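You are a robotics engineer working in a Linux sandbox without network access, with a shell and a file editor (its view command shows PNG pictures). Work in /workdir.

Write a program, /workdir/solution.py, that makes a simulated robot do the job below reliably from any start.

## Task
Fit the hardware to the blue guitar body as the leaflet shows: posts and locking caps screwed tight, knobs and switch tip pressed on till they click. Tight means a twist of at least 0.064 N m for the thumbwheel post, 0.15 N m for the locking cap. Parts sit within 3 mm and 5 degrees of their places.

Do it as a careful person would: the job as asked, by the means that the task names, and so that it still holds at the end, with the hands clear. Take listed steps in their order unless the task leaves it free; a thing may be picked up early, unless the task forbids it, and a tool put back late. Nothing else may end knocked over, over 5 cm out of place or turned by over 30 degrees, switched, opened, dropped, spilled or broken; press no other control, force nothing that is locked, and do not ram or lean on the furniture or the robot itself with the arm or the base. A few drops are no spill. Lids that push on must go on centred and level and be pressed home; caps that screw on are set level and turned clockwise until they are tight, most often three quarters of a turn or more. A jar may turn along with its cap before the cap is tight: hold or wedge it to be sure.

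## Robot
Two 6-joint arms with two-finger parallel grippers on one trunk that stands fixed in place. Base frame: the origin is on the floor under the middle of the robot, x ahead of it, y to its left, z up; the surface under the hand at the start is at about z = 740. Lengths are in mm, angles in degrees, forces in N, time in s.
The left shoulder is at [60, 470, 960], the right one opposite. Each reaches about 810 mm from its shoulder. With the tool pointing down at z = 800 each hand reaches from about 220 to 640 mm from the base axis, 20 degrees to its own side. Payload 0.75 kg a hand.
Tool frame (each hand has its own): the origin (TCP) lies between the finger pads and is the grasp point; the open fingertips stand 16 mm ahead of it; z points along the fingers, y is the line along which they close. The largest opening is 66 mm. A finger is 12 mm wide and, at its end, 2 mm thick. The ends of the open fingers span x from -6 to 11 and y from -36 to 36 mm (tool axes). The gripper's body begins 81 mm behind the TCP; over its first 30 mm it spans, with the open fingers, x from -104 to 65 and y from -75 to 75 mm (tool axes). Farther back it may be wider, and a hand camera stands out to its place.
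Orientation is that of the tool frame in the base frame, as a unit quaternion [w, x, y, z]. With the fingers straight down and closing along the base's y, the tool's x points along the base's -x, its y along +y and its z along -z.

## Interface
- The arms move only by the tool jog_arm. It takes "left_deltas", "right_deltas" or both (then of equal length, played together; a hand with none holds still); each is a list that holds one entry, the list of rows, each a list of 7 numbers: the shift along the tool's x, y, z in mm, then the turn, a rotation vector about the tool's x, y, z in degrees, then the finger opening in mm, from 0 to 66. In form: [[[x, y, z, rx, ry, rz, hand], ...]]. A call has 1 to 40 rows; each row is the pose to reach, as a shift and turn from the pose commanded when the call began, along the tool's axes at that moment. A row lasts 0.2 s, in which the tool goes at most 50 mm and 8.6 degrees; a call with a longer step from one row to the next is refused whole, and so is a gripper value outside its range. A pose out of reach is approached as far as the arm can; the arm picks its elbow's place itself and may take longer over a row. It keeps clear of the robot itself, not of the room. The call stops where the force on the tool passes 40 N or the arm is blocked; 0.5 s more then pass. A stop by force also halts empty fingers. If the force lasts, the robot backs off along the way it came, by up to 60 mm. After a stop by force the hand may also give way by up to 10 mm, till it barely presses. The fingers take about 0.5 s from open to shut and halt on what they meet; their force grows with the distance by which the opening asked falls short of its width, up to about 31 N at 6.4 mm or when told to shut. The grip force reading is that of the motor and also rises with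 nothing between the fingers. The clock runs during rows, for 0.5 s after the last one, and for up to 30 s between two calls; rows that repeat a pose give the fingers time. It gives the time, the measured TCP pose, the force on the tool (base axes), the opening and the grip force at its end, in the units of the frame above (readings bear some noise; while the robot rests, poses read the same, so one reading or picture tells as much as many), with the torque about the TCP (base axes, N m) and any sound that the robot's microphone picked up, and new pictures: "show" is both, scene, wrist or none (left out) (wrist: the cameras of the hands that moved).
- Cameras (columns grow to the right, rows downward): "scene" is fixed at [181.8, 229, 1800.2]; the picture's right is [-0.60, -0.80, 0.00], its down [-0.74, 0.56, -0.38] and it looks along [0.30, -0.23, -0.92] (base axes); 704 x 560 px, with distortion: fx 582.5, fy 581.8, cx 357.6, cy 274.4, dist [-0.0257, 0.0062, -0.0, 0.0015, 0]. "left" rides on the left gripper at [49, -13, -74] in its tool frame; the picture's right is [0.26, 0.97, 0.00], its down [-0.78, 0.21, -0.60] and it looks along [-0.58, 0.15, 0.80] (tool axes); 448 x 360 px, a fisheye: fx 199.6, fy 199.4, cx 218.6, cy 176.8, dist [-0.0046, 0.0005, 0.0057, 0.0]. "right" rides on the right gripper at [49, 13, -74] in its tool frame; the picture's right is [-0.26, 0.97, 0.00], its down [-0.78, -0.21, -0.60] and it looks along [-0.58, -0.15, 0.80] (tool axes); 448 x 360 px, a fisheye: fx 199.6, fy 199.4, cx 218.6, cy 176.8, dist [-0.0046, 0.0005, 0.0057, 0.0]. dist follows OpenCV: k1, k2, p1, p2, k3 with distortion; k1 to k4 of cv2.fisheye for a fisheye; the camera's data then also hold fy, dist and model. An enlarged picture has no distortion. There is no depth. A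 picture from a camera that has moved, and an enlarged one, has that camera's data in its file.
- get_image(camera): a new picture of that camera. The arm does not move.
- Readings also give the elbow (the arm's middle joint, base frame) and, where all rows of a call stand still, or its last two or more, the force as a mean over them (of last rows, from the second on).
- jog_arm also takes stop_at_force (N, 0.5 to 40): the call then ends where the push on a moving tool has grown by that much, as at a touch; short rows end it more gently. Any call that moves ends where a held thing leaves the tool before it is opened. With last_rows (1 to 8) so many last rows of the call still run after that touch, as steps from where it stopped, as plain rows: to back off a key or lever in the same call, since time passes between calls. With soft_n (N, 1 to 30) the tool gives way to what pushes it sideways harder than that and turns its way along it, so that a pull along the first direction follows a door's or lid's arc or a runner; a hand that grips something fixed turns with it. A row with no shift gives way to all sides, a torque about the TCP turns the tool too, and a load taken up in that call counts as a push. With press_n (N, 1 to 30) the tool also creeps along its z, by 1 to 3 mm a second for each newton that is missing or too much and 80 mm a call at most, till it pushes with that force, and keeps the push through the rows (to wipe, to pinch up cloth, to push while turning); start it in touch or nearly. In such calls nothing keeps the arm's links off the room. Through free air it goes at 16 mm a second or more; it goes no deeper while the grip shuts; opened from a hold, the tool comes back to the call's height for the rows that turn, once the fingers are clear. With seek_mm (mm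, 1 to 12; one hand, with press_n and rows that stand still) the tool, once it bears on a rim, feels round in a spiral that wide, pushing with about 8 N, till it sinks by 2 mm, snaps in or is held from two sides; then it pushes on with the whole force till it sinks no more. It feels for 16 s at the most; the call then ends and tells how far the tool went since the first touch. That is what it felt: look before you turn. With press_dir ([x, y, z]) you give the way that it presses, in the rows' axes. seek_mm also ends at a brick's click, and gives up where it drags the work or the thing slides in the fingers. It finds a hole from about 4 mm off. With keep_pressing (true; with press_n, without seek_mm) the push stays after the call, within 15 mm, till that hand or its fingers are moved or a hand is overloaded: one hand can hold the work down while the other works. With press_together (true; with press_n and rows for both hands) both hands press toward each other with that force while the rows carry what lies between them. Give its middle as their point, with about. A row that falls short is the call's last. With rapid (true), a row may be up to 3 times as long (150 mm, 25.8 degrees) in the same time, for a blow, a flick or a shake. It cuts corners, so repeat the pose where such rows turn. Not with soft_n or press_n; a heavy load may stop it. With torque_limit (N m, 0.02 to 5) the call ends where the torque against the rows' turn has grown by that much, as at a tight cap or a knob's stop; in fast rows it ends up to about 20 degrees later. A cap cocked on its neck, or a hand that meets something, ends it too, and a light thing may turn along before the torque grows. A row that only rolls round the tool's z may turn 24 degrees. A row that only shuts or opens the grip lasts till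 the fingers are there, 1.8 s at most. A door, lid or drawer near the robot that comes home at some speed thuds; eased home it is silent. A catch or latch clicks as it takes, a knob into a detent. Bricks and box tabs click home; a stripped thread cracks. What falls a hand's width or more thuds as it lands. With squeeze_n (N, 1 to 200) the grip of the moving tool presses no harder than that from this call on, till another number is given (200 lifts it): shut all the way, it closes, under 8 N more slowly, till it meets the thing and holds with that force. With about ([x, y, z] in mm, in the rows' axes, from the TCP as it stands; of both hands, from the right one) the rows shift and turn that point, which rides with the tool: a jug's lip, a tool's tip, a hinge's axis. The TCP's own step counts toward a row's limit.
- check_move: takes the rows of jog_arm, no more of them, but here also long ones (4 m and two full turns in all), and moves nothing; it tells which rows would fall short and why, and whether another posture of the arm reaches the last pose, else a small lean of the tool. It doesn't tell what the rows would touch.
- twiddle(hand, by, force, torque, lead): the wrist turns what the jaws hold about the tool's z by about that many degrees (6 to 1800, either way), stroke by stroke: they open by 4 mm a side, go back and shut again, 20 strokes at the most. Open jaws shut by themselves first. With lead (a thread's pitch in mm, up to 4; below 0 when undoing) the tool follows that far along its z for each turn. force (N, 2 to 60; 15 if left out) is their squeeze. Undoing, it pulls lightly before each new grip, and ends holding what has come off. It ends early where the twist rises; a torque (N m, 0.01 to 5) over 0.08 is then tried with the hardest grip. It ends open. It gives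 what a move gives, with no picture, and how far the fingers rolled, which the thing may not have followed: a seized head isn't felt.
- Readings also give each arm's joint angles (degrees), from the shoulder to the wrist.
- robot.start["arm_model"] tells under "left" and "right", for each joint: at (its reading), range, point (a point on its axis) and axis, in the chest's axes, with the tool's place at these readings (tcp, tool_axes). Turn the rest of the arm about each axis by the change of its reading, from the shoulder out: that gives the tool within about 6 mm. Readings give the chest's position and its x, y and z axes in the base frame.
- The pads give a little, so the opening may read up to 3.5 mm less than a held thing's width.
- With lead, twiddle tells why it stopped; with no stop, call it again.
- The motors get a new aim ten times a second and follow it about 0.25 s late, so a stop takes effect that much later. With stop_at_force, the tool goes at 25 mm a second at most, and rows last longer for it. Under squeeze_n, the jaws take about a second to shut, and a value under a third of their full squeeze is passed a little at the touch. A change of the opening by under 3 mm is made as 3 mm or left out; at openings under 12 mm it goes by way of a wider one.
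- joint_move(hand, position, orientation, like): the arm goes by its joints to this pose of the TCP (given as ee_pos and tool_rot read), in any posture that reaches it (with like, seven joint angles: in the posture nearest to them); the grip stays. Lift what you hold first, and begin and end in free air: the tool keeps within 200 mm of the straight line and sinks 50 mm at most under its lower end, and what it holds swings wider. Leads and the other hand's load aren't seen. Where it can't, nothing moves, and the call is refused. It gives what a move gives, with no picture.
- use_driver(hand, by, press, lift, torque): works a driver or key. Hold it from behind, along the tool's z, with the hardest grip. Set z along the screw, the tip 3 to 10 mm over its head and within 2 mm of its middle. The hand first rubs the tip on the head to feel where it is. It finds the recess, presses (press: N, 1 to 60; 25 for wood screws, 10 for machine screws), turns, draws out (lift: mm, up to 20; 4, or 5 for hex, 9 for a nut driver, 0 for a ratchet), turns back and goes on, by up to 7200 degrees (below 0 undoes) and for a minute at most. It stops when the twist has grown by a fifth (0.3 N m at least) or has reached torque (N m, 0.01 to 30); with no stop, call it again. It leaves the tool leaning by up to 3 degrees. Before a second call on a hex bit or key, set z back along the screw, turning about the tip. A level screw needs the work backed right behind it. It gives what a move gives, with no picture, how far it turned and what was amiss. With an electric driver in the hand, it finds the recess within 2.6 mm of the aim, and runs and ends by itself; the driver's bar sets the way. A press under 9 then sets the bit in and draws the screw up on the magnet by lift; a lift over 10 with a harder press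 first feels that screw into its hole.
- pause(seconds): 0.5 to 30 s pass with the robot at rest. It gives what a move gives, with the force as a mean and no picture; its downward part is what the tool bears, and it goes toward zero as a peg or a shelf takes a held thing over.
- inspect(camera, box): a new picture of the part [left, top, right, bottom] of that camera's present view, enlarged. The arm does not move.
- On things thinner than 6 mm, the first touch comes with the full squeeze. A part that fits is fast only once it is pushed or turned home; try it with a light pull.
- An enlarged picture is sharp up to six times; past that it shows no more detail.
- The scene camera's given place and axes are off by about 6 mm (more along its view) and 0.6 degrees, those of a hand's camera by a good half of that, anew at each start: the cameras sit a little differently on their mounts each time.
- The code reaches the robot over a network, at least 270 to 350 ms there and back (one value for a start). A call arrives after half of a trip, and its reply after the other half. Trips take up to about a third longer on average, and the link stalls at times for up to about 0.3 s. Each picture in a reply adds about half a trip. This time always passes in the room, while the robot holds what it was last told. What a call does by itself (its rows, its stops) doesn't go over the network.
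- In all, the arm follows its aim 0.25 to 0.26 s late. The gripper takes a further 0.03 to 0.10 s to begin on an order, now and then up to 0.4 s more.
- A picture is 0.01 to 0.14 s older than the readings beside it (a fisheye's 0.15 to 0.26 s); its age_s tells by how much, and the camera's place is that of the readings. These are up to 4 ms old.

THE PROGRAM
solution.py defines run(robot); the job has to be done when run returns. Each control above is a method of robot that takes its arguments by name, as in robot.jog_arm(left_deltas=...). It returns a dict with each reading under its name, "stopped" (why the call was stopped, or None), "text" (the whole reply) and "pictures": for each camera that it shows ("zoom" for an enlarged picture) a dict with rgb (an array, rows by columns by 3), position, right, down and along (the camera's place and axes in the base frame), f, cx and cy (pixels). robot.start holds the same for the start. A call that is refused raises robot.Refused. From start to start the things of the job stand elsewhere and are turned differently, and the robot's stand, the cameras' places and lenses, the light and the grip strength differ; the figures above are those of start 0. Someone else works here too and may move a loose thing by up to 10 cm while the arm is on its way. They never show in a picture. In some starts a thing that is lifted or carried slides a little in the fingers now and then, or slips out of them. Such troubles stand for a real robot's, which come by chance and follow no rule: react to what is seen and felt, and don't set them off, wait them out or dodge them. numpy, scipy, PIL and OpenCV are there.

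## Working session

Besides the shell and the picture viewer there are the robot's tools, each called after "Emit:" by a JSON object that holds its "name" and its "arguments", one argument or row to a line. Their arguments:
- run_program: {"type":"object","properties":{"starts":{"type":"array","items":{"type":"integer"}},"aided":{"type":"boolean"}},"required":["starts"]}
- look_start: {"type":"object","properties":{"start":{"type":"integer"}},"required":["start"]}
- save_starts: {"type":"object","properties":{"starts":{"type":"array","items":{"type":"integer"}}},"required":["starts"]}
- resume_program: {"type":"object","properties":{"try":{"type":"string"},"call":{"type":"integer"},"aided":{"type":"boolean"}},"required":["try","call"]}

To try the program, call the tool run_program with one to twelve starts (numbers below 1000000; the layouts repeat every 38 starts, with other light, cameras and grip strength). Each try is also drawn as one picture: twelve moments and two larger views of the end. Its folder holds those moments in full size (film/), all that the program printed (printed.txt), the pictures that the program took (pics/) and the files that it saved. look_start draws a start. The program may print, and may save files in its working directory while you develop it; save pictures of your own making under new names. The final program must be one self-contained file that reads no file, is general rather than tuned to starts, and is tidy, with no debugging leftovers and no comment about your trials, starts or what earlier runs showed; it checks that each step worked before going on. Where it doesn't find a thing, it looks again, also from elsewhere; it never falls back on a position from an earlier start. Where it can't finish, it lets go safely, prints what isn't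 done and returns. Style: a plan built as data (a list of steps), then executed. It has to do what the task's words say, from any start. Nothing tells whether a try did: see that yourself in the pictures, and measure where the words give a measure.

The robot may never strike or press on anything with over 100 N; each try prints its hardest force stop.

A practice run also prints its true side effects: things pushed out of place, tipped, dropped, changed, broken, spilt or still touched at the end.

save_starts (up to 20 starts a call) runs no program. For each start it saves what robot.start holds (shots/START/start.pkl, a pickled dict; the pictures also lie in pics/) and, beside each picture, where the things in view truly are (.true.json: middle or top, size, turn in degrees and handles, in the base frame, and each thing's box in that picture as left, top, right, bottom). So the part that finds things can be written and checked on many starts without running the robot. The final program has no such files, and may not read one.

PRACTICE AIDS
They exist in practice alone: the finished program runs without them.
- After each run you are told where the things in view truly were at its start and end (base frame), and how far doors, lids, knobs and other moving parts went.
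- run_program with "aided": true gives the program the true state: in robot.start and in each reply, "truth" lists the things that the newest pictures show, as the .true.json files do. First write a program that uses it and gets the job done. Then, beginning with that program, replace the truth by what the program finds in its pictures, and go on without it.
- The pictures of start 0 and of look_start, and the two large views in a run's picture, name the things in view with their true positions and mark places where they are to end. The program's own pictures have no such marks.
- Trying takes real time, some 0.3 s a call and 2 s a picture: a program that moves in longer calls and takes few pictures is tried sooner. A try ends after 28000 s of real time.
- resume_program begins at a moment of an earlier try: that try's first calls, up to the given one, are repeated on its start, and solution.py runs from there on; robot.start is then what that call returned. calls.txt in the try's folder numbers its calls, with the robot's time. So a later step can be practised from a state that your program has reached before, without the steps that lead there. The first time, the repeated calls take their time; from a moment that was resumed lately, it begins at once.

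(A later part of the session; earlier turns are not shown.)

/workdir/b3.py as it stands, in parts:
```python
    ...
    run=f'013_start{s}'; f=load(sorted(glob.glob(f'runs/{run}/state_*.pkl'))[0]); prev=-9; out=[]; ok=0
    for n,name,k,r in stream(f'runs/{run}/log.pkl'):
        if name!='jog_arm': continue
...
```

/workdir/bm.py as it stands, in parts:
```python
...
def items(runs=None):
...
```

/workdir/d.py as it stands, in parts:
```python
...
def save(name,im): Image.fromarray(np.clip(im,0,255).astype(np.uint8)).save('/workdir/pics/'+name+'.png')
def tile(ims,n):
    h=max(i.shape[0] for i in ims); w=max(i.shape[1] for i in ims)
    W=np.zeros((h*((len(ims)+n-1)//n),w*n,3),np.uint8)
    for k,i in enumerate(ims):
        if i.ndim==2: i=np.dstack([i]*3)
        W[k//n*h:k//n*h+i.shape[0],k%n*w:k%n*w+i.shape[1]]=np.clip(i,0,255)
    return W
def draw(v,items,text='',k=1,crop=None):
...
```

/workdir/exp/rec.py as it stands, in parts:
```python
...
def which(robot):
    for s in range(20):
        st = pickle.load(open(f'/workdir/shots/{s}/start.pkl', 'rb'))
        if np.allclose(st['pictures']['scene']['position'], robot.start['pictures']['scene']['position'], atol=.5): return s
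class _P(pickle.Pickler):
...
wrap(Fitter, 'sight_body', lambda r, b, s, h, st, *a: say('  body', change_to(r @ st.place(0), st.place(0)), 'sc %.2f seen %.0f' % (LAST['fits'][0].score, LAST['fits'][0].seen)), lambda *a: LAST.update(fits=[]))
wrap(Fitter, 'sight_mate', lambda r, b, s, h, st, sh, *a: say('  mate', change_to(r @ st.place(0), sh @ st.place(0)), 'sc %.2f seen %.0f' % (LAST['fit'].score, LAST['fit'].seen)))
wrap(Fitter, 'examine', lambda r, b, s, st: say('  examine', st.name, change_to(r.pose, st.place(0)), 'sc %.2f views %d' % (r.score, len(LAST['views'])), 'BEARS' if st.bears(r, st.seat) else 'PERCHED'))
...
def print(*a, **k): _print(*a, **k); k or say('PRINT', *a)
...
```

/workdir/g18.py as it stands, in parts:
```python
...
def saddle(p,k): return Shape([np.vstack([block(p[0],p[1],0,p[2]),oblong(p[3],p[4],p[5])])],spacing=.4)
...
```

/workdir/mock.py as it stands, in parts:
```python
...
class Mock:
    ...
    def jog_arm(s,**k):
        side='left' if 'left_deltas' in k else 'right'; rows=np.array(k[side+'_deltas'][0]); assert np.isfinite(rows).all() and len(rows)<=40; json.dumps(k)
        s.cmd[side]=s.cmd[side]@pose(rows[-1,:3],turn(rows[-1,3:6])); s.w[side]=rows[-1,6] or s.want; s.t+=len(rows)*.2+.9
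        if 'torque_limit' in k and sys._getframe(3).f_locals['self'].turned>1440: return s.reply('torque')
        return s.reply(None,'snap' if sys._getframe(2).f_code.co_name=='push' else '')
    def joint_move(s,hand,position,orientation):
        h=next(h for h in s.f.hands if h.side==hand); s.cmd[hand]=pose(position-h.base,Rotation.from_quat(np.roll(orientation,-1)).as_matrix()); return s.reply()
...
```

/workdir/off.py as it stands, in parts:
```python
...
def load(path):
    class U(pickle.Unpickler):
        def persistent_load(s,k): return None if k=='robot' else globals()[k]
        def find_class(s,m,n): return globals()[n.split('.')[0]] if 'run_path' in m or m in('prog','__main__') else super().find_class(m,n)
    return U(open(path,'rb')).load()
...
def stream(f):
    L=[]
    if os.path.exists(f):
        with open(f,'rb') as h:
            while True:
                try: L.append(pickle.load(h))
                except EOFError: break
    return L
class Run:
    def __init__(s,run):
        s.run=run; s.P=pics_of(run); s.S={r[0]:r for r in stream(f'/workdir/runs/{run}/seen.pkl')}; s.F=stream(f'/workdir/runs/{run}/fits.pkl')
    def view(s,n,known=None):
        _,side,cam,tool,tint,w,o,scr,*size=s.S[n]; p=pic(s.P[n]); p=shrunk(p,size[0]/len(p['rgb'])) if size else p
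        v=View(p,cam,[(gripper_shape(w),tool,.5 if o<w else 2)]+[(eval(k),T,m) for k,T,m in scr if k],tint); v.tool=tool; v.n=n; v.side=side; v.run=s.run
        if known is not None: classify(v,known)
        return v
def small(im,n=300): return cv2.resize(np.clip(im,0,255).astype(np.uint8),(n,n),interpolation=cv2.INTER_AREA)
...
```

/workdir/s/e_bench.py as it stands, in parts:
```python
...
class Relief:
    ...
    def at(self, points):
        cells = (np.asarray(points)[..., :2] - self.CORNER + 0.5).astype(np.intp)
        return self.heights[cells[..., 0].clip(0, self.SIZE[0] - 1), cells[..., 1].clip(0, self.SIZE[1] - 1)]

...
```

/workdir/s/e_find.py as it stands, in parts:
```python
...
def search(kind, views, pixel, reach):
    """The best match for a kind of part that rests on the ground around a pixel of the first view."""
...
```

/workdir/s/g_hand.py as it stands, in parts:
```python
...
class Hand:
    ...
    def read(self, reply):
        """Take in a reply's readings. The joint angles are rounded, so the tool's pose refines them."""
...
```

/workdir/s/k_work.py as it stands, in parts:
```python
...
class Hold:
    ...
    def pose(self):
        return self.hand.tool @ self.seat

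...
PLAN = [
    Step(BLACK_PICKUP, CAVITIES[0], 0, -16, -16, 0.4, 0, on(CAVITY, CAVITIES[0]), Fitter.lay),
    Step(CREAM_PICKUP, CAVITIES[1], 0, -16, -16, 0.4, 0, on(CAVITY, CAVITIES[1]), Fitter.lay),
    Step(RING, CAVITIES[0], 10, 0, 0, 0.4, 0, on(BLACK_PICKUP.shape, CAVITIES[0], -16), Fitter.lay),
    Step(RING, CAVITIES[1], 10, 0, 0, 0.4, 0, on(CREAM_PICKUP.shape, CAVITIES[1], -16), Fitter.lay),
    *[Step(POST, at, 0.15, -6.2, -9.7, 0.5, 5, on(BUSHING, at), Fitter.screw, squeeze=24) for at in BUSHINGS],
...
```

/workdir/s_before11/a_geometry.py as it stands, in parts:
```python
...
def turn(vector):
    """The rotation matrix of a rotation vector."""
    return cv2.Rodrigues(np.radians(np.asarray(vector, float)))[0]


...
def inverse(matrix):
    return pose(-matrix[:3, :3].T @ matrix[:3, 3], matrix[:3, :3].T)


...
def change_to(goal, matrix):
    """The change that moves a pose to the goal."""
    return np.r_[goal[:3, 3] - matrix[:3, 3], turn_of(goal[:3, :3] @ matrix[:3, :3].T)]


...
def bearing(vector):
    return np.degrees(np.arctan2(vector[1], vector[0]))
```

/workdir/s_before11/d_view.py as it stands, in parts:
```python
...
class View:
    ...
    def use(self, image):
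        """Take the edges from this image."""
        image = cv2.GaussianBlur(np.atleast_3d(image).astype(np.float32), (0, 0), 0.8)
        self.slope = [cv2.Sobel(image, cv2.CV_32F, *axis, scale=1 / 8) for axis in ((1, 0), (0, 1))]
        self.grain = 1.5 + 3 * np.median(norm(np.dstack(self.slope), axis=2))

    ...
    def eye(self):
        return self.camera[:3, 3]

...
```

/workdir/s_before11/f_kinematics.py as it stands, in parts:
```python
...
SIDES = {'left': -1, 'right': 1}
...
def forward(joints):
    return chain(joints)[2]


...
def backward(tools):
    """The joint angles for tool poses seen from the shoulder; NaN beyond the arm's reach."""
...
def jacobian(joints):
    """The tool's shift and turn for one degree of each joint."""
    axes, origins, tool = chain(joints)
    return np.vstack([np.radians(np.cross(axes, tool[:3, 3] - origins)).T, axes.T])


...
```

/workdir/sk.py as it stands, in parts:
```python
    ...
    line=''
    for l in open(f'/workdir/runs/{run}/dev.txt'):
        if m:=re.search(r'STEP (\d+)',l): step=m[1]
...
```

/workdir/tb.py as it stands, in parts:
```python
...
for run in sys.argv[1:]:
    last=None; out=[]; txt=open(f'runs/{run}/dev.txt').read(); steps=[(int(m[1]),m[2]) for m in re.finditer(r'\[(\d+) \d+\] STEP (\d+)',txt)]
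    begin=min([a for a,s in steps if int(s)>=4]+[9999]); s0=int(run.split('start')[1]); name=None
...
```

```bash
cd /workdir && cat > jt.py <<'E'
from off import *
def joints_log(run):
    aim={}; out=[]
    for n,name,k,r in stream(f'runs/{run}/log.pkl'):
        if name=='inspect' or name=='start': continue
        side=k.get('hand') or ('left' if 'left_deltas' in k else 'right'); sign=SIDES[side]; base=np.array([60,-470*sign,960])
        q=np.array(r[f'{side}_joint angles'])[[0,1,3,4,5,6]]*np.array([sign,1,1,sign,1,sign])
        tool=pose(r[f'{side}_ee_pos']-base,Rotation.from_quat(np.roll(r[f'{side}_tool_rot'],-1)).as_matrix())
        q=q+np.linalg.lstsq(np.vstack([jacobian(q),1.4*np.eye(6)]),np.r_[change_to(tool,forward(q)),np.zeros(6)],rcond=None)[0]
        if name=='joint_move':
            aim[side]=pose(np.array(k['position'])-base,Rotation.from_quat(np.roll(k['orientation'],-1)).as_matrix()); A=backward(aim[side])[None]
        else:
            T=[aim[side]@pose(row[:3],turn(np.array(row[3:6]))) for row in k[side+'_deltas'][0]]; aim[side]=T[-1]; A=backward(np.array(T))
        out.append((n,side,r['time'],A,q,r))
    return out
if __name__=='__main__':
    run,a,b=sys.argv[1],int(sys.argv[2]),int(sys.argv[3]); last={}
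    f=lambda v:' '.join('%5.2f'%x for x in v)
    for n,side,t,A,q,r in joints_log(run):
        if a<=n<=b and side in last and len(A)>2:
            sense=np.sign((A[-2]-A[-1]).round(3)); 
            print(n,side[0],len(A),'| peak-q0',f(A[-2]-last[side]),'| moved',f(q-last[side]),'| peak-q',f(A[-2]-q),'| fr',f(A[-2]-A[-1]))
        last[side]=q
E
python3 jt.py 014_start13 594 668
```

```text
594 l 4 | peak-q0  0.07 -0.65  0.38 -1.16  0.32  0.91 | moved  0.08  0.22 -0.15 -0.38  0.68  0.29 | peak-q -0.01 -0.88  0.53 -0.78 -0.35  0.61 | fr  0.00  0.95  0.00 -0.14  0.26  0.18
595 l 4 | peak-q0  0.07 -0.75  0.38 -1.11 -0.77  1.11 | moved  0.19  0.33 -0.35 -0.32  0.27  0.59 | peak-q -0.12 -1.08  0.73 -0.79 -1.04  0.52 | fr -0.00  0.95  0.00 -0.15 -0.24  0.23
596 l 5 | peak-q0  0.07 -0.10  0.38 -0.56 -0.48  0.22 | moved  0.10  0.69 -0.64 -0.02 -0.04 -0.11 | peak-q -0.03 -0.79  1.02 -0.54 -0.44  0.33 | fr  0.00  0.94  0.00 -0.00  0.00  0.00
599 l 5 | peak-q0 -0.46 -3.58  0.59  1.53  1.35 -1.50 | moved -0.14 -0.18 -0.58  2.11  1.73 -1.79 | peak-q -0.32 -3.39  1.17 -0.58 -0.38  0.29 | fr -0.32 -0.94  0.00  0.15  0.28 -0.24
600 l 5 | peak-q0 -0.46 -5.33  5.18 -2.01 -4.32  2.29 | moved -0.14 -2.73  4.21 -1.29 -3.38  1.71 | peak-q -0.32 -2.60  0.96 -0.72 -0.93  0.58 | fr -0.32 -1.03  0.23 -0.13 -0.27  0.20
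601 l 5 | peak-q0  0.03 -0.24  0.50 -0.94 -0.20  0.74 | moved  0.02  0.69 -0.13  0.08  0.26 -0.04 | peak-q  0.01 -0.93  0.64 -1.02 -0.46  0.78 | fr  0.00  0.98  0.00 -0.13  0.28  0.21
602 l 4 | peak-q0  0.03 -0.86  0.50 -1.15 -0.93  0.88 | moved -0.01 -0.01 -0.08 -0.17 -0.18  0.32 | peak-q  0.04 -0.84  0.59 -0.98 -0.75  0.56 | fr  0.00  0.98  0.00 -0.14 -0.27  0.22
603 l 5 | peak-q0  0.03 -0.17  0.50 -0.73 -0.58  0.38 | moved  0.01  0.42  0.07 -0.21 -0.31  0.10 | peak-q  0.03 -0.59  0.43 -0.52 -0.27  0.28 | fr -0.00  0.99  0.00 -0.00 -0.00  0.00
604 l 5 | peak-q0  0.03 -0.44  0.89 -1.14 -1.33  1.03 | moved  0.06  0.04  0.14 -0.62 -0.40  0.90 | peak-q -0.03 -0.47  0.75 -0.52 -0.93  0.13 | fr -0.00  0.99  0.27 -0.15 -0.26  0.22
607 l 4 | peak-q0  0.02 -3.23  0.58 -0.39  0.16 -0.41 | moved -0.05 -0.30  0.08  0.10  0.31 -0.38 | peak-q  0.07 -2.92  0.49 -0.49 -0.15 -0.03 | fr -0.00 -0.99 -0.00  0.15  0.26 -0.22
608 l 4 | peak-q0  0.03 -1.91  0.50 -0.34 -0.14 -0.19 | moved  0.02 -0.00 -0.01  0.09 -0.04 -0.24 | peak-q  0.02 -1.90  0.51 -0.43 -0.10  0.06 | fr  0.00  0.00 -0.00  0.15  0.27 -0.24
609 l 4 | peak-q0  0.03 -1.91  0.50 -0.45 -0.03  0.58 | moved  0.01 -0.00 -0.28  0.10  0.41 -0.05 | peak-q  0.03 -1.91  0.79 -0.55 -0.44  0.64 | fr  0.00  0.00  0.00  0.16  0.27  0.24
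610 l 5 | peak-q0  0.03 -0.23  0.50 -0.68 -0.55  0.34 | moved  0.03  0.62 -0.48  0.00  0.01 -0.14 | peak-q  0.01 -0.85  0.99 -0.68 -0.56  0.47 | fr  0.00  0.99  0.00  0.00  0.00  0.00
613 l 4 | peak-q0  0.04 -3.31  0.70 -0.36  0.14  0.62 | moved  0.02 -0.33  0.19  0.11  0.19  0.21 | peak-q  0.03 -2.99  0.51 -0.47 -0.05  0.41 | fr  0.00 -0.99  0.00  0.16  0.27  0.25
614 l 4 | peak-q0  0.03 -3.01  0.50 -0.65  0.02 -0.09 | moved  0.09 -0.40  0.06 -0.19  0.08 -0.26 | peak-q -0.06 -2.61  0.45 -0.47 -0.05  0.17 | fr  0.00 -1.00 -0.00  0.00  0.27 -0.24
615 l 4 | peak-q0  0.03 -0.52  0.50 -1.06  0.01  1.05 | moved  0.06  0.52  0.04 -0.44  0.27  0.66 | peak-q -0.03 -1.04  0.46 -0.62 -0.26  0.39 | fr  0.00  0.98  0.00 -0.16  0.28  0.23
616 l 4 | peak-q0  0.03 -3.02  0.50 -0.83 -0.84  0.58 | moved  0.04 -0.03 -0.04 -0.16 -0.25  0.02 | peak-q -0.00 -2.99  0.54 -0.68 -0.59  0.56 | fr  0.00 -0.97 -0.00 -0.15 -0.27  0.22
617 l 5 | peak-q0  0.03 -0.44  0.50 -0.58 -0.42  0.29 | moved  0.09  0.22  0.04 -0.50 -0.20  0.50 | peak-q -0.05 -0.66  0.46 -0.08 -0.22 -0.20 | fr  0.00  0.97  0.00 -0.00 -0.00  0.00
620 l 4 | peak-q0  0.06 -3.23  0.74 -0.90  0.03  0.95 | moved  0.02 -0.31  0.40 -0.02  0.01  0.26 | peak-q  0.03 -2.92  0.34 -0.89  0.02  0.69 | fr  0.00 -0.97  0.00 -0.14  0.26  0.22
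621 l 4 | peak-q0  0.03 -2.99  0.50 -1.03 -0.07  0.84 | moved  0.01 -0.08 -0.09 -0.28  0.30  0.32 | peak-q  0.03 -2.90  0.60 -0.74 -0.37  0.52 | fr -0.00 -0.97  0.00 -0.15  0.27  0.23
622 l 4 | peak-q0  0.03 -1.93  0.50 -0.41 -0.88 -0.00 | moved -0.00 -0.03 -0.03  0.11 -0.33 -0.11 | peak-q  0.03 -1.90  0.54 -0.52 -0.55  0.10 | fr  0.00  0.00  0.00  0.15 -0.26 -0.23
623 l 4 | peak-q0  0.03 -0.87  0.50 -0.82  0.03  0.34 | moved  0.09 -0.02  0.08 -0.31  0.12  0.13 | peak-q -0.05 -0.85  0.42 -0.51 -0.09  0.21 | fr -0.00  0.97 -0.00 -0.14  0.25 -0.00
624 l 5 | peak-q0  0.03 -0.21  0.50 -0.56 -0.38  0.33 | moved  0.08  0.54 -0.57  0.22  0.51 -0.51 | peak-q -0.04 -0.75  1.07 -0.78 -0.89  0.84 | fr -0.00  0.98 -0.00  0.00  0.00 -0.00
627 l 5 | peak-q0 -0.83 -3.43  0.71  1.32 -1.17 -0.86 | moved -0.54 -0.58  0.05  1.85 -0.47 -0.84 | peak-q -0.29 -2.85  0.66 -0.53 -0.70 -0.02 | fr -0.32 -0.98 -0.00  0.13 -0.25 -0.23
628 l 4 | peak-q0  0.03 -0.80  0.50 -0.77 -0.07 -0.14 | moved  0.13  0.05  0.07 -0.18  0.18  0.14 | peak-q -0.10 -0.85  0.44 -0.59 -0.25 -0.28 | fr  0.00  0.98  0.00 -0.13  0.25 -0.23
629 l 4 | peak-q0  0.03 -0.78  0.50 -1.16 -0.75  0.64 | moved  0.00  0.20 -0.78 -0.33  0.52 -0.11 | peak-q  0.03 -0.98  1.28 -0.83 -1.27  0.75 | fr -0.00  0.99  0.00 -0.12 -0.25  0.25
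630 l 4 | peak-q0  0.03 -0.69  0.50 -0.26 -0.20 -0.10 | moved  0.01  0.32  0.03  0.22 -0.16 -0.12 | peak-q  0.02 -1.01  0.48 -0.48 -0.03  0.01 | fr  0.00  0.98 -0.00  0.13  0.28 -0.27
631 l 5 | peak-q0  0.03 -0.42  0.50 -0.60 -0.52  0.29 | moved  0.09  0.25 -0.28 -0.11 -0.05  0.02 | peak-q -0.06 -0.68  0.78 -0.49 -0.47  0.27 | fr  0.00  0.98  0.00  0.00  0.00  0.00
632 l 5 | peak-q0  0.03 -0.41  0.50 -0.60 -0.52  0.29 | moved -0.03  0.20 -0.37 -0.01  0.09 -0.14 | peak-q  0.06 -0.61  0.87 -0.59 -0.61  0.42 | fr -0.00  0.98 -0.00  0.00  0.00 -0.00
635 l 4 | peak-q0  0.05 -3.26  0.59 -0.47  0.73  0.33 | moved  0.03 -0.39  0.25  0.13  0.75  0.12 | peak-q  0.02 -2.87  0.34 -0.61 -0.02  0.21 | fr -0.00 -0.98  0.00  0.13  0.30  0.00
636 l 4 | peak-q0  0.03 -1.92  0.50 -1.02 -0.11  0.63 | moved  0.03 -0.04  0.02 -0.32  0.01  0.21 | peak-q  0.00 -1.88  0.48 -0.70 -0.12  0.42 | fr -0.00  0.00  0.00 -0.12  0.30  0.27
637 l 5 | peak-q0  0.03 -0.33  0.50 -0.62 -0.45  0.25 | moved  0.02  0.24  0.13 -0.14 -0.22 -0.07 | peak-q  0.01 -0.57  0.37 -0.48 -0.23  0.32 | fr  0.00  0.98  0.00  0.00 -0.00  0.00
640 l 4 | peak-q0  0.05 -3.15  0.58 -0.89 -0.13  0.90 | moved  0.13 -0.02  0.18 -0.44 -0.02  0.59 | peak-q -0.08 -3.14  0.40 -0.45 -0.11  0.31 | fr  0.00 -0.98  0.00 -0.12  0.30  0.26
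641 l 4 | peak-q0  0.03 -3.19  0.50 -0.91 -0.43  0.72 | moved -0.01 -0.09  0.29 -0.32 -0.52  0.41 | peak-q  0.04 -3.11  0.22 -0.59  0.09  0.31 | fr  0.00 -0.99  0.00 -0.11 -0.00  0.25
642 l 4 | peak-q0  0.03 -3.27  0.50 -0.68  0.14  0.17 | moved  0.01 -0.27 -0.04  0.05  0.43 -0.10 | peak-q  0.02 -3.00  0.54 -0.73 -0.29  0.27 | fr -0.00 -0.99 -0.00 -0.10  0.30 -0.00
643 l 4 | peak-q0  0.03 -2.02  0.50 -0.77 -0.90  0.51 | moved -0.01 -0.02 -0.27  0.07 -0.02 -0.21 | peak-q  0.04 -1.99  0.77 -0.84 -0.87  0.72 | fr -0.00 -0.00  0.00 -0.11 -0.30  0.25
644 l 5 | peak-q0  0.03 -0.25  0.50 -0.60 -0.51  0.24 | moved -0.02  0.44 -0.25 -0.03  0.11 -0.31 | peak-q  0.05 -0.69  0.75 -0.58 -0.62  0.55 | fr  0.00  0.99  0.00 -0.00 -0.00  0.00
645 l 5 | peak-q0  0.03 -0.47  0.50 -0.60 -0.51  0.24 | moved  0.06  0.44 -0.74  0.01  0.29 -0.22 | peak-q -0.03 -0.91  1.25 -0.61 -0.80  0.46 | fr  0.00  0.99  0.00  0.00  0.00 -0.00
648 l 5 | peak-q0 -0.68 -3.66  0.73  1.33  0.18 -1.13 | moved -0.45 -0.84  0.15  1.92  0.41 -1.07 | peak-q -0.23 -2.81  0.58 -0.59 -0.22 -0.06 | fr -0.32 -0.99  0.00  0.11  0.31 -0.26
649 l 4 | peak-q0  0.05 -0.77  0.50 -0.39 -0.50 -0.29 | moved  0.08  0.32 -0.52  0.40  0.36 -0.82 | peak-q -0.03 -1.09  1.03 -0.79 -0.86  0.52 | fr  0.00  0.99 -0.00  0.10  0.00 -0.26
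650 l 4 | peak-q0  0.05 -0.86  0.50 -1.18 -0.04  1.19 | moved  0.10  0.33 -0.83 -0.11  0.82  0.04 | peak-q -0.05 -1.20  1.34 -1.07 -0.86  1.15 | fr  0.00  0.98  0.00 -0.09  0.31  0.23
651 l 5 | peak-q0 -0.48 -4.73  5.06 -2.08 -4.68  2.63 | moved -0.15 -1.88  4.22 -1.51 -4.08  2.25 | peak-q -0.33 -2.85  0.85 -0.57 -0.61  0.38 | fr -0.32 -0.97  0.27 -0.10 -0.29  0.26
652 l 5 | peak-q0  0.03 -0.16  0.53 -0.70 -0.56  0.41 | moved  0.09  0.55  0.05 -0.19 -0.05  0.04 | peak-q -0.06 -0.72  0.47 -0.51 -0.51  0.38 | fr  0.00  0.96  0.00 -0.00  0.00  0.00
653 l 5 | peak-q0  0.03 -0.57  0.91 -1.05 -1.29  1.07 | moved -0.04 -0.01  0.30 -0.59 -0.72  0.29 | peak-q  0.07 -0.56  0.60 -0.46 -0.57  0.79 | fr  0.00  0.96  0.28 -0.09 -0.27  0.24
656 l 4 | peak-q0  0.04 -3.41  0.69 -0.39  0.29  0.61 | moved  0.02 -0.29  0.13  0.07  0.22  0.21 | peak-q  0.01 -3.11  0.56 -0.46  0.07  0.40 | fr  0.00 -0.96 -0.00  0.09  0.27  0.00
657 l 4 | peak-q0  0.03 -3.14  0.53 -0.48  0.23  0.70 | moved  0.01 -0.04  0.00 -0.03  0.12  0.37 | peak-q  0.03 -3.10  0.53 -0.46  0.11  0.32 | fr  0.00 -0.97  0.00  0.10  0.28  0.24
658 l 4 | peak-q0  0.03 -3.13  0.53 -0.45  0.20 -0.22 | moved  0.00 -0.09  0.02  0.14  0.59 -0.59 | peak-q  0.03 -3.03  0.51 -0.59 -0.40  0.37 | fr -0.00 -0.97 -0.00  0.10  0.29 -0.23
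659 l 4 | peak-q0  0.03 -2.06  0.53 -0.84 -1.07  0.93 | moved -0.00 -0.01 -0.02 -0.21 -0.29  0.50 | peak-q  0.03 -2.05  0.55 -0.63 -0.78  0.43 | fr  0.00  0.00 -0.00 -0.10 -0.28  0.22
660 l 5 | peak-q0  0.03 -0.46  0.53 -0.61 -0.47  0.35 | moved  0.04  0.28  0.10  0.00 -0.41 -0.12 | peak-q -0.00 -0.75  0.43 -0.61 -0.06  0.48 | fr  0.00  0.97  0.00  0.00  0.00  0.00
661 l 5 | peak-q0  0.03 -0.62  0.90 -0.99 -1.22  1.00 | moved  0.02  0.05 -0.01 -0.36 -0.60  0.76 | peak-q  0.01 -0.66  0.91 -0.62 -0.63  0.24 | fr  0.00  0.97  0.28 -0.10 -0.29  0.21
664 l 4 | peak-q0  0.01 -3.36  0.56 -0.29  0.68 -0.58 | moved  0.01 -0.80  0.66  0.09  0.23 -0.23 | peak-q  0.00 -2.56 -0.09 -0.39  0.45 -0.34 | fr  0.00 -0.97  0.00  0.10  0.29 -0.21
665 l 5 | peak-q0 -0.70 -1.93  0.53  0.98 -0.84 -1.59 | moved -0.48 -0.02 -0.01  1.54 -0.21 -1.83 | peak-q -0.22 -1.91  0.54 -0.56 -0.63  0.24 | fr -0.32  0.00  0.00  0.10 -0.31 -0.24
666 l 4 | peak-q0  0.05 -1.93  0.53 -0.29 -0.68  0.30 | moved  0.06  0.03 -0.06  0.03 -0.13  0.01 | peak-q -0.01 -1.95  0.59 -0.33 -0.55  0.28 | fr  0.00  0.00 -0.00  0.10 -0.31 -0.00
667 l 4 | peak-q0  0.05 -1.93  0.53 -0.69  0.20  0.68 | moved  0.01 -0.03  0.01  0.01  0.50  0.02 | peak-q  0.04 -1.89  0.52 -0.70 -0.31  0.66 | fr  0.00 -0.00 -0.00 -0.10  0.31  0.22
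668 l 5 | peak-q0  0.05 -0.35  0.53 -0.57 -0.38  0.33 | moved  0.07  0.36 -0.17 -0.21  0.11  0.00 | peak-q -0.01 -0.70  0.70 -0.36 -0.49  0.33 | fr -0.00  0.96  0.00  0.00  0.00 -0.00
```

```bash
cd /workdir && python3 - <<'E'
from off import *
R=Run('014_start13'); F={}
for f in R.F: F.setdefault(f[0],[]).append(f)
ims=[]
for n in (597,605,611,618,625,638,654,662,669,684,700,749,758,781,789):
    v=R.view(n); f=F[n][-1]; im=draw(v,[],'%d'%n,1); ims.append(small(im,300))
save('a',tile(ims,5))
E
grep -n "SADDLE\|BRIDGE" s/c_catalogue.py; sed -n 1,142p s/c_catalogue.py
```

```text
123:BRIDGE = Kind('bridge', [block(51, 7.9, 0, 5.7, radius=6.9), block(34.5, 8, 5.7, 11.8, radius=1)], CHROME,
126:SADDLE = Kind('saddle', [np.vstack([block(3.95, 3.2, 0, 11.3), oblong(3.85, 0.65, 13.9)])], GOLD,
142:KINDS = [BLACK_PICKUP, CREAM_PICKUP, RING, POST, BRIDGE, SADDLE, TAILPIECE, CAP, KNOB, TIP]


# ----------------------------------------------------------------- catalogue

OUTLINE = np.array([
    (98.7, 177.8), (89.1, 183.2), (74.9, 189.2), (63.2, 192.7), (50.5, 195.3), (39.2, 196.8), (22.7, 197.6),
    (6.3, 197.1), (-4.2, 196.2), (-26.3, 192.0), (-66.3, 180.8), (-97.8, 173.1), (-105.5, 170.5), (-113.7, 166.3),
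    (-121.0, 160.9), (-127.0, 154.7), (-133.2, 145.9), (-138.6, 133.8), (-142.1, 121.3), (-144.7, 109.4),
    (-146.6, 90.9), (-146.0, 73.8), (-144.9, 65.8), (-142.0, 51.5), (-136.0, 33.6), (-126.9, 16.0), (-112.5, -3.2),
    (-105.5, -14.8), (-99.8, -27.6), (-96.3, -40.2), (-95.3, -47.5), (-94.9, -56.9), (-96.1, -69.3), (-99.5, -81.8),
    (-108.5, -105.4), (-110.2, -113.8), (-111.6, -124.9), (-111.4, -137.4), (-109.4, -148.8), (-105.6, -157.3),
    (-100.6, -161.8), (-96.7, -163.1), (-91.1, -163.2), (-86.4, -162.0), (-81.3, -159.7), (-76.7, -156.2),
    (-72.5, -152.2), (-63.5, -138.5), (-59.0, -133.2), (-53.9, -130.4), (-48.6, -130.8), (-45.7, -132.5),
    (-41.6, -136.2), (-39.2, -139.7), (-36.8, -144.4), (-34.2, -155.7), (-33.8, -170.5), (-33.1, -177.7),
    (-31.1, -183.6), (-27.8, -189.7), (-26.7, -183.3), (-27.1, -129.0), (-26.2, -125.4), (-24.2, -124.4),
    (-21.5, -124.2), (24.0, -124.2), (26.5, -125.5), (27.6, -128.0), (27.5, -180.8), (27.2, -185.8), (30.4, -186.8),
    (32.0, -184.6), (34.4, -179.9), (36.5, -164.8), (37.6, -161.1), (40.5, -158.4), (43.9, -158.1), (47.1, -159.3),
    (50.4, -160.9), (55.5, -166.9), (57.4, -170.8), (59.9, -177.1), (64.2, -195.8), (67.6, -201.7), (72.0, -206.2),
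    (75.6, -207.9), (79.2, -208.9), (84.0, -209.0), (89.4, -208.0), (93.8, -206.0), (96.9, -203.8), (99.9, -200.7),
    (103.4, -196.5), (108.3, -184.2), (111.7, -169.1), (113.5, -151.7), (113.6, -133.3), (112.2, -116.4),
    (109.1, -98.9), (105.7, -86.9), (99.5, -69.7), (97.0, -60.1), (95.6, -48.7), (95.9, -37.9), (99.3, -24.5),
    (104.4, -12.7), (113.5, 2.2), (127.2, 20.8), (133.2, 32.2), (136.9, 41.0), (141.0, 53.4), (143.8, 65.3),
    (145.5, 77.7), (146.0, 92.3), (144.6, 106.5), (142.1, 118.7), (138.4, 130.7), (133.4, 142.4), (127.1, 152.7),
    (117.8, 163.4), (107.6, 172.0),])
MAT, TABLE, WALL = -44.0, -53.0, -630
CAVITIES = [(0, 0), (0, -88)]
BUSHINGS = [(43, 44), (-43, 44)]
STUDS = [(43, 92), (-43, 92)]
POTS = [(-92, 18), (-108, 72), (-92, 128)]
SWITCH = (78, -144)
POCKETS = (np.arange(6) - 2.5) * 10.5

BODY = Shape([], [np.c_[OUTLINE, np.zeros(len(OUTLINE))]] + [oblong(35.5, 19.5, 0, at) for at in CAVITIES], 4)
BODY_BLOCK = Shape([block(150, 200, MAT, -0.5)], spacing=100)
NECK_POCKET = block(28, 33, MAT, -16, (0, -157))
MAT_BOARD = block(169, 429, TABLE, MAT, (0, -4))
RACKS = [block(9, 84, MAT, -39.6, (-125, 321)), block(6, 40, MAT, -30, (-14.8, -283.6)),
         lathe((1.5, MAT), (1.5, -35.5), at=(-134.5, -257), sides=8)]
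BUSHING = Shape([], [circle(6.5, 0.15), circle(2.7, 0.15)], 0.7)
STUD = Shape([lathe((7, 0), (7, 2)), lathe((2.8, 2), (2.8, 21.8), (2.2, 22.6))])
POT = Shape([lathe((2.9, 2.8), (2.9, 14.6), (2.2, 15.4))], spacing=0.7)
LEVER = Shape([lathe((16, 0), (16, 0.8)), lathe((6.9, 0.8), (6.9, 4.3)), lathe((1.7, 4.3), (1.7, 15))])
CAVITY = Shape([], [oblong(35.5, 19.5, 0)], 2)
LANDMARKS = joined((BODY, 0, [(0, 0)]), (BUSHING, 0, BUSHINGS), (STUD, 0, STUDS), (POT, 0, POTS), (LEVER, 0, [SWITCH]),
                   spacing=3)


GOLD, LIGHT, DARK, CHROME, PART = range(5)      # colour classes; PART is any of them

# A way to pinch a part: the closing axis, the width, the faces' half length and heights,
# how far along that axis their middle lies, and how much it is to be avoided.
Grip = namedtuple('Grip', 'axis width half low high offset toll', defaults=[0, 0])


class Kind:
    """A sort of part. Its origin is the middle of its underside, and x runs along it.

    paint: its colour, or pairs of a colour and a coarse convex piece.
    rests: the turns from upright in which it may be set down; odd_rests: others in which it may be found.
    """

    def __init__(self, name, solids, paint, rests, grips, outlines=(), odd_rests=()):
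        self.name, self.grips = name, [Grip(*grip) for grip in grips]
        self.colours, self.pieces = zip(*paint) if isinstance(paint, list) else ((paint,) * len(solids), solids)
        self.corners = np.vstack(self.pieces)
        self.middle = Z * self.corners[:, 2].max() / 2
        self.radius = norm(self.corners - self.middle, axis=1).max()
        self.round, self.large = self.grips[0].half == 0, self.radius > 30
        self.shape = Shape(solids, outlines, max(self.radius / 20, 0.5))
        self.screen = Shape(self.pieces, spacing=100)
        self.steady_rests = [turn(rest) for rest in rests]
        self.rests = self.steady_rests + [turn(rest) for rest in odd_rests]

    def resting(self, rest, heading, at, level):
        """Its pose when it lies on a level with its middle over a point."""
        rotation = turn(Z * heading) @ rest
        return pose(np.r_[at[:2] - (rotation @ self.middle)[:2], level - (self.corners @ rotation[2]).min()], rotation)

    def headings(self, rest, step):
        """The headings, a step apart, at which it looks different."""
        standing = abs(rest[2, 2]) > 0.99
        return [0] if standing and self.round else np.arange(0, 180 if standing else 360, step)

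    def turns(self):
        """Turns spread evenly over all the ways in which it may lie or lean."""
        rests = [turn(Y * tilt) @ turn(Z * side) for tilt in np.arange(0, 181, 22.5)
                 for sides in [1 if self.round else max(round(6 * np.sin(np.radians(tilt))) // 2 * 2, 1)]
                 for side in np.arange(sides) * 180 / sides]
        return [turn(Z * heading) @ rest for rest in rests for heading in self.headings(rest, 10 if self.large else 20)]

    def resembles(self, other):
        return 0.5 < other.radius / self.radius < 2

    def shares_hue(self, other):
        return (GOLD in self.colours) == (GOLD in other.colours)

    def rivals(self):
        """The other kinds that may be taken for this one."""
        return [other for other in KINDS
                if other is not self and self.resembles(other) and set(self.colours) & set(other.colours)]


def pickup(name, colour):
    bobbins = [block(35, 9.45, 23.3, 26.1, (0, y), 9.44) for y in (9.45, -9.45)]
    poles = [circle(2.35, 26.9, ((k - 2.5) * 10.1, y), 12) for k in range(6) for y in (9.45, -9.45)]
    return Kind(name, [block(35, 19, 0, 2.5), block(34.3, 18.5, 2.5, 23.3, radius=7), *bobbins],
                [(DARK, block(34.2, 18.9, 0, 23.3, radius=7)), (colour, block(35, 18.9, 23.3, 26.1, radius=9.4))],
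                [0 * Y], [(Y, 38, 25, 14, 26), (Z, 26.5, 12, -6, 6, 13.3, 3)], poles)


RING_BARS = [block(4.7, 23.5, 0, 7, (x, 0)) for x in (40.3, -40.3)] + [block(45, 2, 0, 7, (0, y)) for y in (21.5, -21.5)]
WHEEL = lathe((10.25, 9.8), (10.9, 10.8), (10.9, 14.9), (10.25, 15.9))
STEMS = [lathe((1.73, 0), (2.37, 0.8), (2.37, 9.8), sides=20), lathe((2, 15.9), (2, 25.9), (1.13, 27.05), sides=20)]

BLACK_PICKUP, CREAM_PICKUP = pickup('black pickup', DARK), pickup('cream pickup', LIGHT)
RING = Kind('pickup ring', [block(45, 23.5, 0, 7, radius=3)], [(LIGHT, bar) for bar in RING_BARS],
            [0 * Y], [(Y, 47, 40, 0, 7), (X, 9.4, 15, 0, 7, 40.3, 1)], [oblong(35.6, 19.55, 7)])
POST = Kind('thumbwheel post', [WHEEL] + STEMS * 3,         # the stems count threefold: they tell its ends apart
            [(CHROME, lathe((radius, low), (radius, high), sides=sides))
             for radius, low, high, sides in ((2.3, 0, 9.8, 8), (11, 10.1, 15.6, 20), (2, 15.9, 27, 8))],
            [90 * Y, 47 * Y], [(Y, 22, 0, 10, 15.6), (Y, 4, 0, 19, 26, 0, 5), (Z, 6.1, 4, 5, 10.5, 12.85, 3)],
            odd_rests=[131 * Y])
BRIDGE = Kind('bridge', [block(51, 7.9, 0, 5.7, radius=6.9), block(34.5, 8, 5.7, 11.8, radius=1)], CHROME,
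              [0 * Y], [(Y, 16, 33, 0, 12), (Z, 11.8, 8, -6, 6, 5.9, 3)],
              [oblong(4.25, 3.4, 11.8, (x, 0)) for x in POCKETS] + [circle(2.5, 5.7, (x, 0), 16) for x in (43, -43)])
SADDLE = Kind('saddle', [np.vstack([block(3.95, 3.2, 0, 11.3), oblong(3.85, 0.65, 13.9)])], GOLD,
              [0 * Y, 90 * X, 90 * Y], [(Y, 6.4, 4, 3, 11.3), (X, 8, 3, 3, 12), (Z, 13.9, 1, -4, 4, 6.95, 3)])
TAILPIECE = Kind('tailpiece', [block(53, 8.8, 0, 12.8, radius=7.9)], CHROME,
                 [0 * Y], [(Y, 17.6, 42, 0, 12), (Z, 12.8, 8, -6, 6, 6.4, 3)],
                 [circle(3.9, 12.8, (x, 0), 16) for x in (43, -43)])
CAP = Kind('locking cap', [lathe((10.1, 0), (10.1, 10.6), (9, 11.9))], [(GOLD, lathe((10.1, 0), (10.1, 11.9), sides=20))],
           [0 * Y, 90 * Y], [(Y, 20, 0, 0, 10.5), (Z, 11.9, 6, -6, 6, 5.95, 3)],
           [circle(3.3, 0, sides=16)[::-1]], odd_rests=[180 * Y])
KNOB = Kind('knob', [lathe((12.4, 0), (11.9, 15.5), (10.5, 17))],
            [(DARK, lathe((12.4, 0), (11.7, 16.8), sides=20)), (CHROME, lathe((8.1, 16.8), (8.1, 17), sides=12))],
            [0 * Y, 88 * Y], [(Y, 24.4, 0, 0, 15), (Z, 17, 7, -7, 7, 8.5, 3)],
            [circle(8.1, 17.05), circle(4.2, 0, sides=16)[::-1]], odd_rests=[180 * Y])
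TIP = Kind('switch tip', [lathe((4.1, 0), (5.05, 13.3), (4.1, 17.9))],
           [(GOLD, lathe((4.1, 0), (5.05, 13.3), (4.1, 17.9), sides=12))],
           [86 * Y, 0 * Y], [(Y, 10, 0, 5, 15), (Z, 17.9, 3, -3, 3, 8.95, 3)],
           [circle(2.75, 0, sides=16)[::-1]], odd_rests=[180 * Y])
KINDS = [BLACK_PICKUP, CREAM_PICKUP, RING, POST, BRIDGE, SADDLE, TAILPIECE, CAP, KNOB, TIP]
```

View /workdir/pics/a.png

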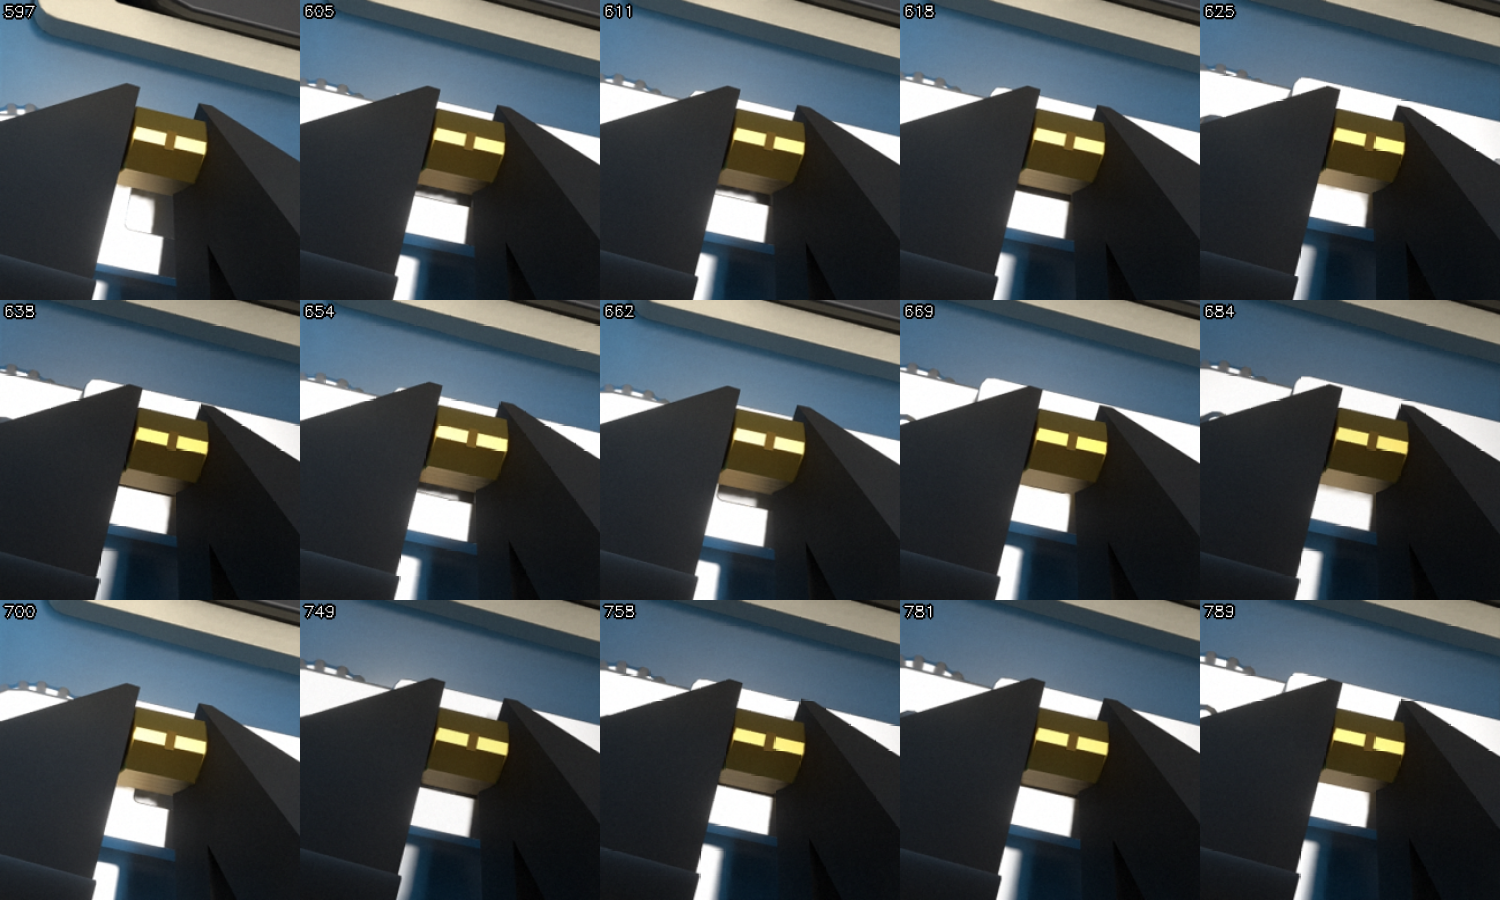

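```bash
cd /workdir && grep -l seek exp/* src/* *.py 2>/dev/null; ls exp; cat > hops.py <<'E'
import sys,re,glob,collections,numpy as np
H=collections.defaultdict(lambda:collections.defaultdict(list))
for d in sorted(glob.glob('runs/%s_start*'%sys.argv[1]),key=lambda d:int(d.split('start')[1])):
    s=d.split('start')[1]; n=0; kind=None; side=''; out=[]
    for l in open(d+'/dev.txt'):
        m=re.search(r'STEP (\d+) (.*?) at',l)
        if m: kind=m[2].split()[-1]
        m=re.search(r' plan .* w (\S+) (left|right) final lean (\S+) (\S+)',l)
        if m: side=m[2][0]+m[4]+('x' if m[1]=='8.0' else ''); n=0
        if re.search(r'\]   mate',l): n+=1
        if 'inserted' in l or 'does not go in' in l:
            hops=n-(kind in('post','saddle','cap','tip')); H[kind][s].append('%d%s%s'%(hops,'' if 'inserted' in l else '!','(%s)'%side*(kind=='saddle' or hops>5)))
for k in H:
    print(k); print('   '+' | '.join('%s: %s'%(s,' '.join(v)) for s,v in H[k].items()))
E
python3 hops.py 014; python3 hops.py 013
```

```text
base.py
e1.py
e2.py
e3.py
e4.py
e5.py
rec.py
x1.py
x2.py
x3.py
x4.py
x5.py
pickup
   0: 1 1 | 1: 1 1 | 4: 1 1 | 6: 1 1 | 7: 1 1 | 8: 1 1 | 9: 1 1 | 10: 1 1 | 12: 1 1 | 13: 1 1 | 14: 1 1 | 18: 1 1
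ring
   0: 2 1 | 1: 1 1 | 4: 1 1 | 6: 1 1 | 7: 1 1 | 8: 1 1 | 9: 1 1 | 10: 1 1 | 12: 1 1 | 13: 1 2 | 14: 1 1 | 18: 1 1
post
   0: 1 1 | 1: 1 1 | 4: 3 1 | 6: 1 1 | 7: 1 1 | 8: 1 1 | 9: 2 1 | 10: 6(r-38) 1 | 12: 1 1 | 13: 1 1 | 14: 1 1 | 18: 1 3
bridge
   0: 3 | 4: 4 3 | 6: 1 | 7: 2 | 8: 2 | 9: 1 | 10: 1 | 13: 1 | 14: 2 | 18: 2
saddle
   0: 3(l-15x) 1(l-8) 1(l-15) 1(l-8) 1(l0) 1(l0) | 4: 2(l-38) 2(l-30) 8(l-30) 1(l-23) 17!(l-30) 4(l-23) 1(l-23) | 6: 1(r-23) 3(r-23) 1(r-15) 1(r-23) 2(r-15) 1(r-23) | 7: 1(l-30x) 1(l-23) 1(l-23) 1(l-15) 4(l-15) 1(l-8) | 8: 7(l-38x) 1(l-45) 10(l-45) 3(l-38) 4(l-45) 9(l-30) | 9: 2(r-23) 2(r-23) 1(r-23) 10(r-23) 12(r-23) 5(r-23) 1(r-8) | 10: 1(l-45x) 4(l-30) 7(l-30) 5(l-30) 4(l-30) 1(l-23) | 13: 17!(l-38x) 17!(l-38x) 6(l-30x) 11(r0) 1(r0) 17!(l-45) 17!(l-45) 17!(l-45) 17!(l-45) 2(l-45) 17!(l-38) | 14: 1(l-15x) 1(l-8) 1(l-15) 1(l-8) 1(l0) 1(l8) | 18: 1(l-15) 2(l-8) 3(l-8) 1(l-8) 3(l0) 6(l0)
tailpiece
   0: 1 | 1: 1 | 4: 1 | 6: 1 | 7: 1 | 8: 1 | 9: 3 | 10: 1 | 12: 8(l-23) | 14: 1 | 18: 1
cap
   0: 1 1 | 1: 1 1 | 4: 1 1 | 6: 1 1 | 7: 2 1 | 8: 1 1 | 9: 1 1 | 10: 1 1 | 12: 1 1 | 14: 1 1 | 18: 2 2
knob
   0: 1 1 1 | 1: 1 1 2 | 4: 1 1 1 | 6: 1 1 1 | 7: 1 3 3 | 8: 1 1 1 | 9: 1 1 1 | 10: 2 1 1 | 12: 1 1 5 | 14: 2 3 1 | 18: 1 1 1
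tip
   0: 1 | 1: 1 | 6: 1 | 7: 1 | 8: 1 | 9: 1 | 10: 1 | 12: 1 | 14: 2 | 18: 1
pickup
   2: 1 2 | 3: 1 2 | 4: 1 2 | 5: 1 2 | 6: 1 | 7: 1 2 | 8: 1 2 | 10: 1 | 11: 1 2 | 12: 1 2 | 16: 1 4 | 18: 6()
ring
   2: 3 4 | 3: 5 6() | 4: 4 5 | 5: 3 4 | 6: 2 | 7: 3 4 | 8: 3 4 | 10: 2 | 11: 3 4 | 12: 3 4 | 16: 5 6()
post
   2: 5 7() | 3: 23!() 25() 27() | 4: 6() 8() | 5: 5 8() | 6: 3 5 | 7: 5 16!() 34!() 52!() 70!() 88!() 106!() 124!() 142!() 160!() 178!() | 8: 5 | 10: 3 5 | 11: 5 7() | 12: 6() 8() | 16: 7() 9() | 18: 23!()
bridge
   2: 15!() 16() | 3: 29() | 5: 10() | 11: 16() | 16: 16()
saddle
   2: 18() 24() 31() 33() 36() 54!() 56() | 3: 30() 33() 35() 38() 40() 43() | 5: 11() 14() 16() 20() 22() 24() | 11: 17() 20() 22() 25() 27() 29() | 16: 17() 19() 27() 29() 31() 33()
tailpiece
   2: 62() | 3: 47() | 4: 13() | 5: 26() | 6: 7() | 7: 185!() 189!() 193!() 197!() | 8: 7() | 10: 7() | 11: 31() | 12: 11() | 16: 35() | 18: 25()
cap
   2: 63() 65() | 3: 48() 50() | 4: 16() 18() | 5: 27() 29() | 6: 8() 10() | 8: 8() 10() | 10: 8() 10() | 11: 36() 38() | 12: 28!() 46!() 54() 56() 58() | 16: 36() 38() | 18: 26() 44!() 47()
knob
   2: 67() 68() 69() | 3: 52() 53() 54() | 4: 20() 21() 26() | 5: 31() 32() 34() | 6: 12() 14() 15() | 7: 214!() | 8: 12() 13() 17() | 10: 12() 13() 14() | 11: 43() 45() 47() | 12: 60() 77!() 94!() 111!() | 16: 41() 42() 43() | 18: 52() 53() 62()
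tip
   2: 70() | 3: 65() | 4: 28() | 5: 35() | 6: 16() | 8: 18() | 10: 15() | 11: 48() | 16: 49() | 18: 63()
```

```bash
cd /workdir && cat > tr.py <<'E'
from off import *
import re,matplotlib; matplotlib.use('Agg'); import matplotlib.pyplot as plt
runs=sys.argv[1:]; panels=[]
for run in runs:
    F=stream(f'runs/{run}/fits.pkl'); txt=open(f'runs/{run}/dev.txt').read()
    steps=[(int(m[1]),int(m[2])) for m in re.finditer(r'\[(\d+) \d+\] STEP (\d+)',txt)]
    ends=[(int(m[1]),m[2]) for m in re.finditer(r'\[(\d+) \d+\] +(inserted|PRINT saddle.*does not go in)',txt)]
    by={}
    for f in F: by.setdefault(f[0],[]).append(f)
    cur=[]; ei=0
    for n in sorted(by):
        k=[s for a,s in steps if a<=n]
        while ei<len(ends) and ends[ei][0]<n:
            if len(cur)>3: panels.append((run[4:]+' s%d '%kk+ends[ei][1][:3],np.array(cur)))
            cur=[]; ei+=1
        if not k or not 7<=k[-1]<=12: continue
        kk=k[-1]
        if by[n][0][1]=='sight_mate' and n-1 in by and by[n-1][0][1]=='measure':
            sad=by[n-1][-1][5][0]; br=by[n][-1][5][0]
            rel=inverse(br)@sad; cur.append([rel[0,3]-PLAN[kk].at[0],rel[1,3],rel[2,3]-11.8,(bearing(rel[:3,0])+90)%180-90,*(rel[:2,2]*57.3)])
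n=len(panels); fig,ax=plt.subplots((n+4)//5,5,figsize=(16,3.2*((n+4)//5)))
for a,(t,P) in zip(ax.ravel(),panels):
    a.scatter(P[1:,0],P[1:,1],c=P[1:,2],vmin=-1.5,vmax=.3,cmap='jet'); a.set_xlim(-3,3); a.set_ylim(-3,3); a.grid(); a.set_title(t+' h%.1f t%.1f,%.1f'%tuple(np.median(P[1:,3:],axis=0)),fontsize=9)
    a.plot([-.3,.3,.3,-.3,-.3],[-.3,-.3,.3,.3,-.3],'k')
    for i,p in enumerate(P[1:]): a.text(p[0]+.08,p[1],str(i+1),fontsize=7,clip_on=True)
plt.tight_layout(); plt.savefig('pics/a.png',dpi=90)
E
python3 tr.py 014_start{13,4,8,9,10,18}
```

```text
Traceback (most recent call last):
  File "/workdir/tr.py", line 2, in <module>
    import re,matplotlib; matplotlib.use('Agg'); import matplotlib.pyplot as plt
    ^^^^^^^^^^^^^^^^^^^^
ModuleNotFoundError: No module named 'matplotlib'
```

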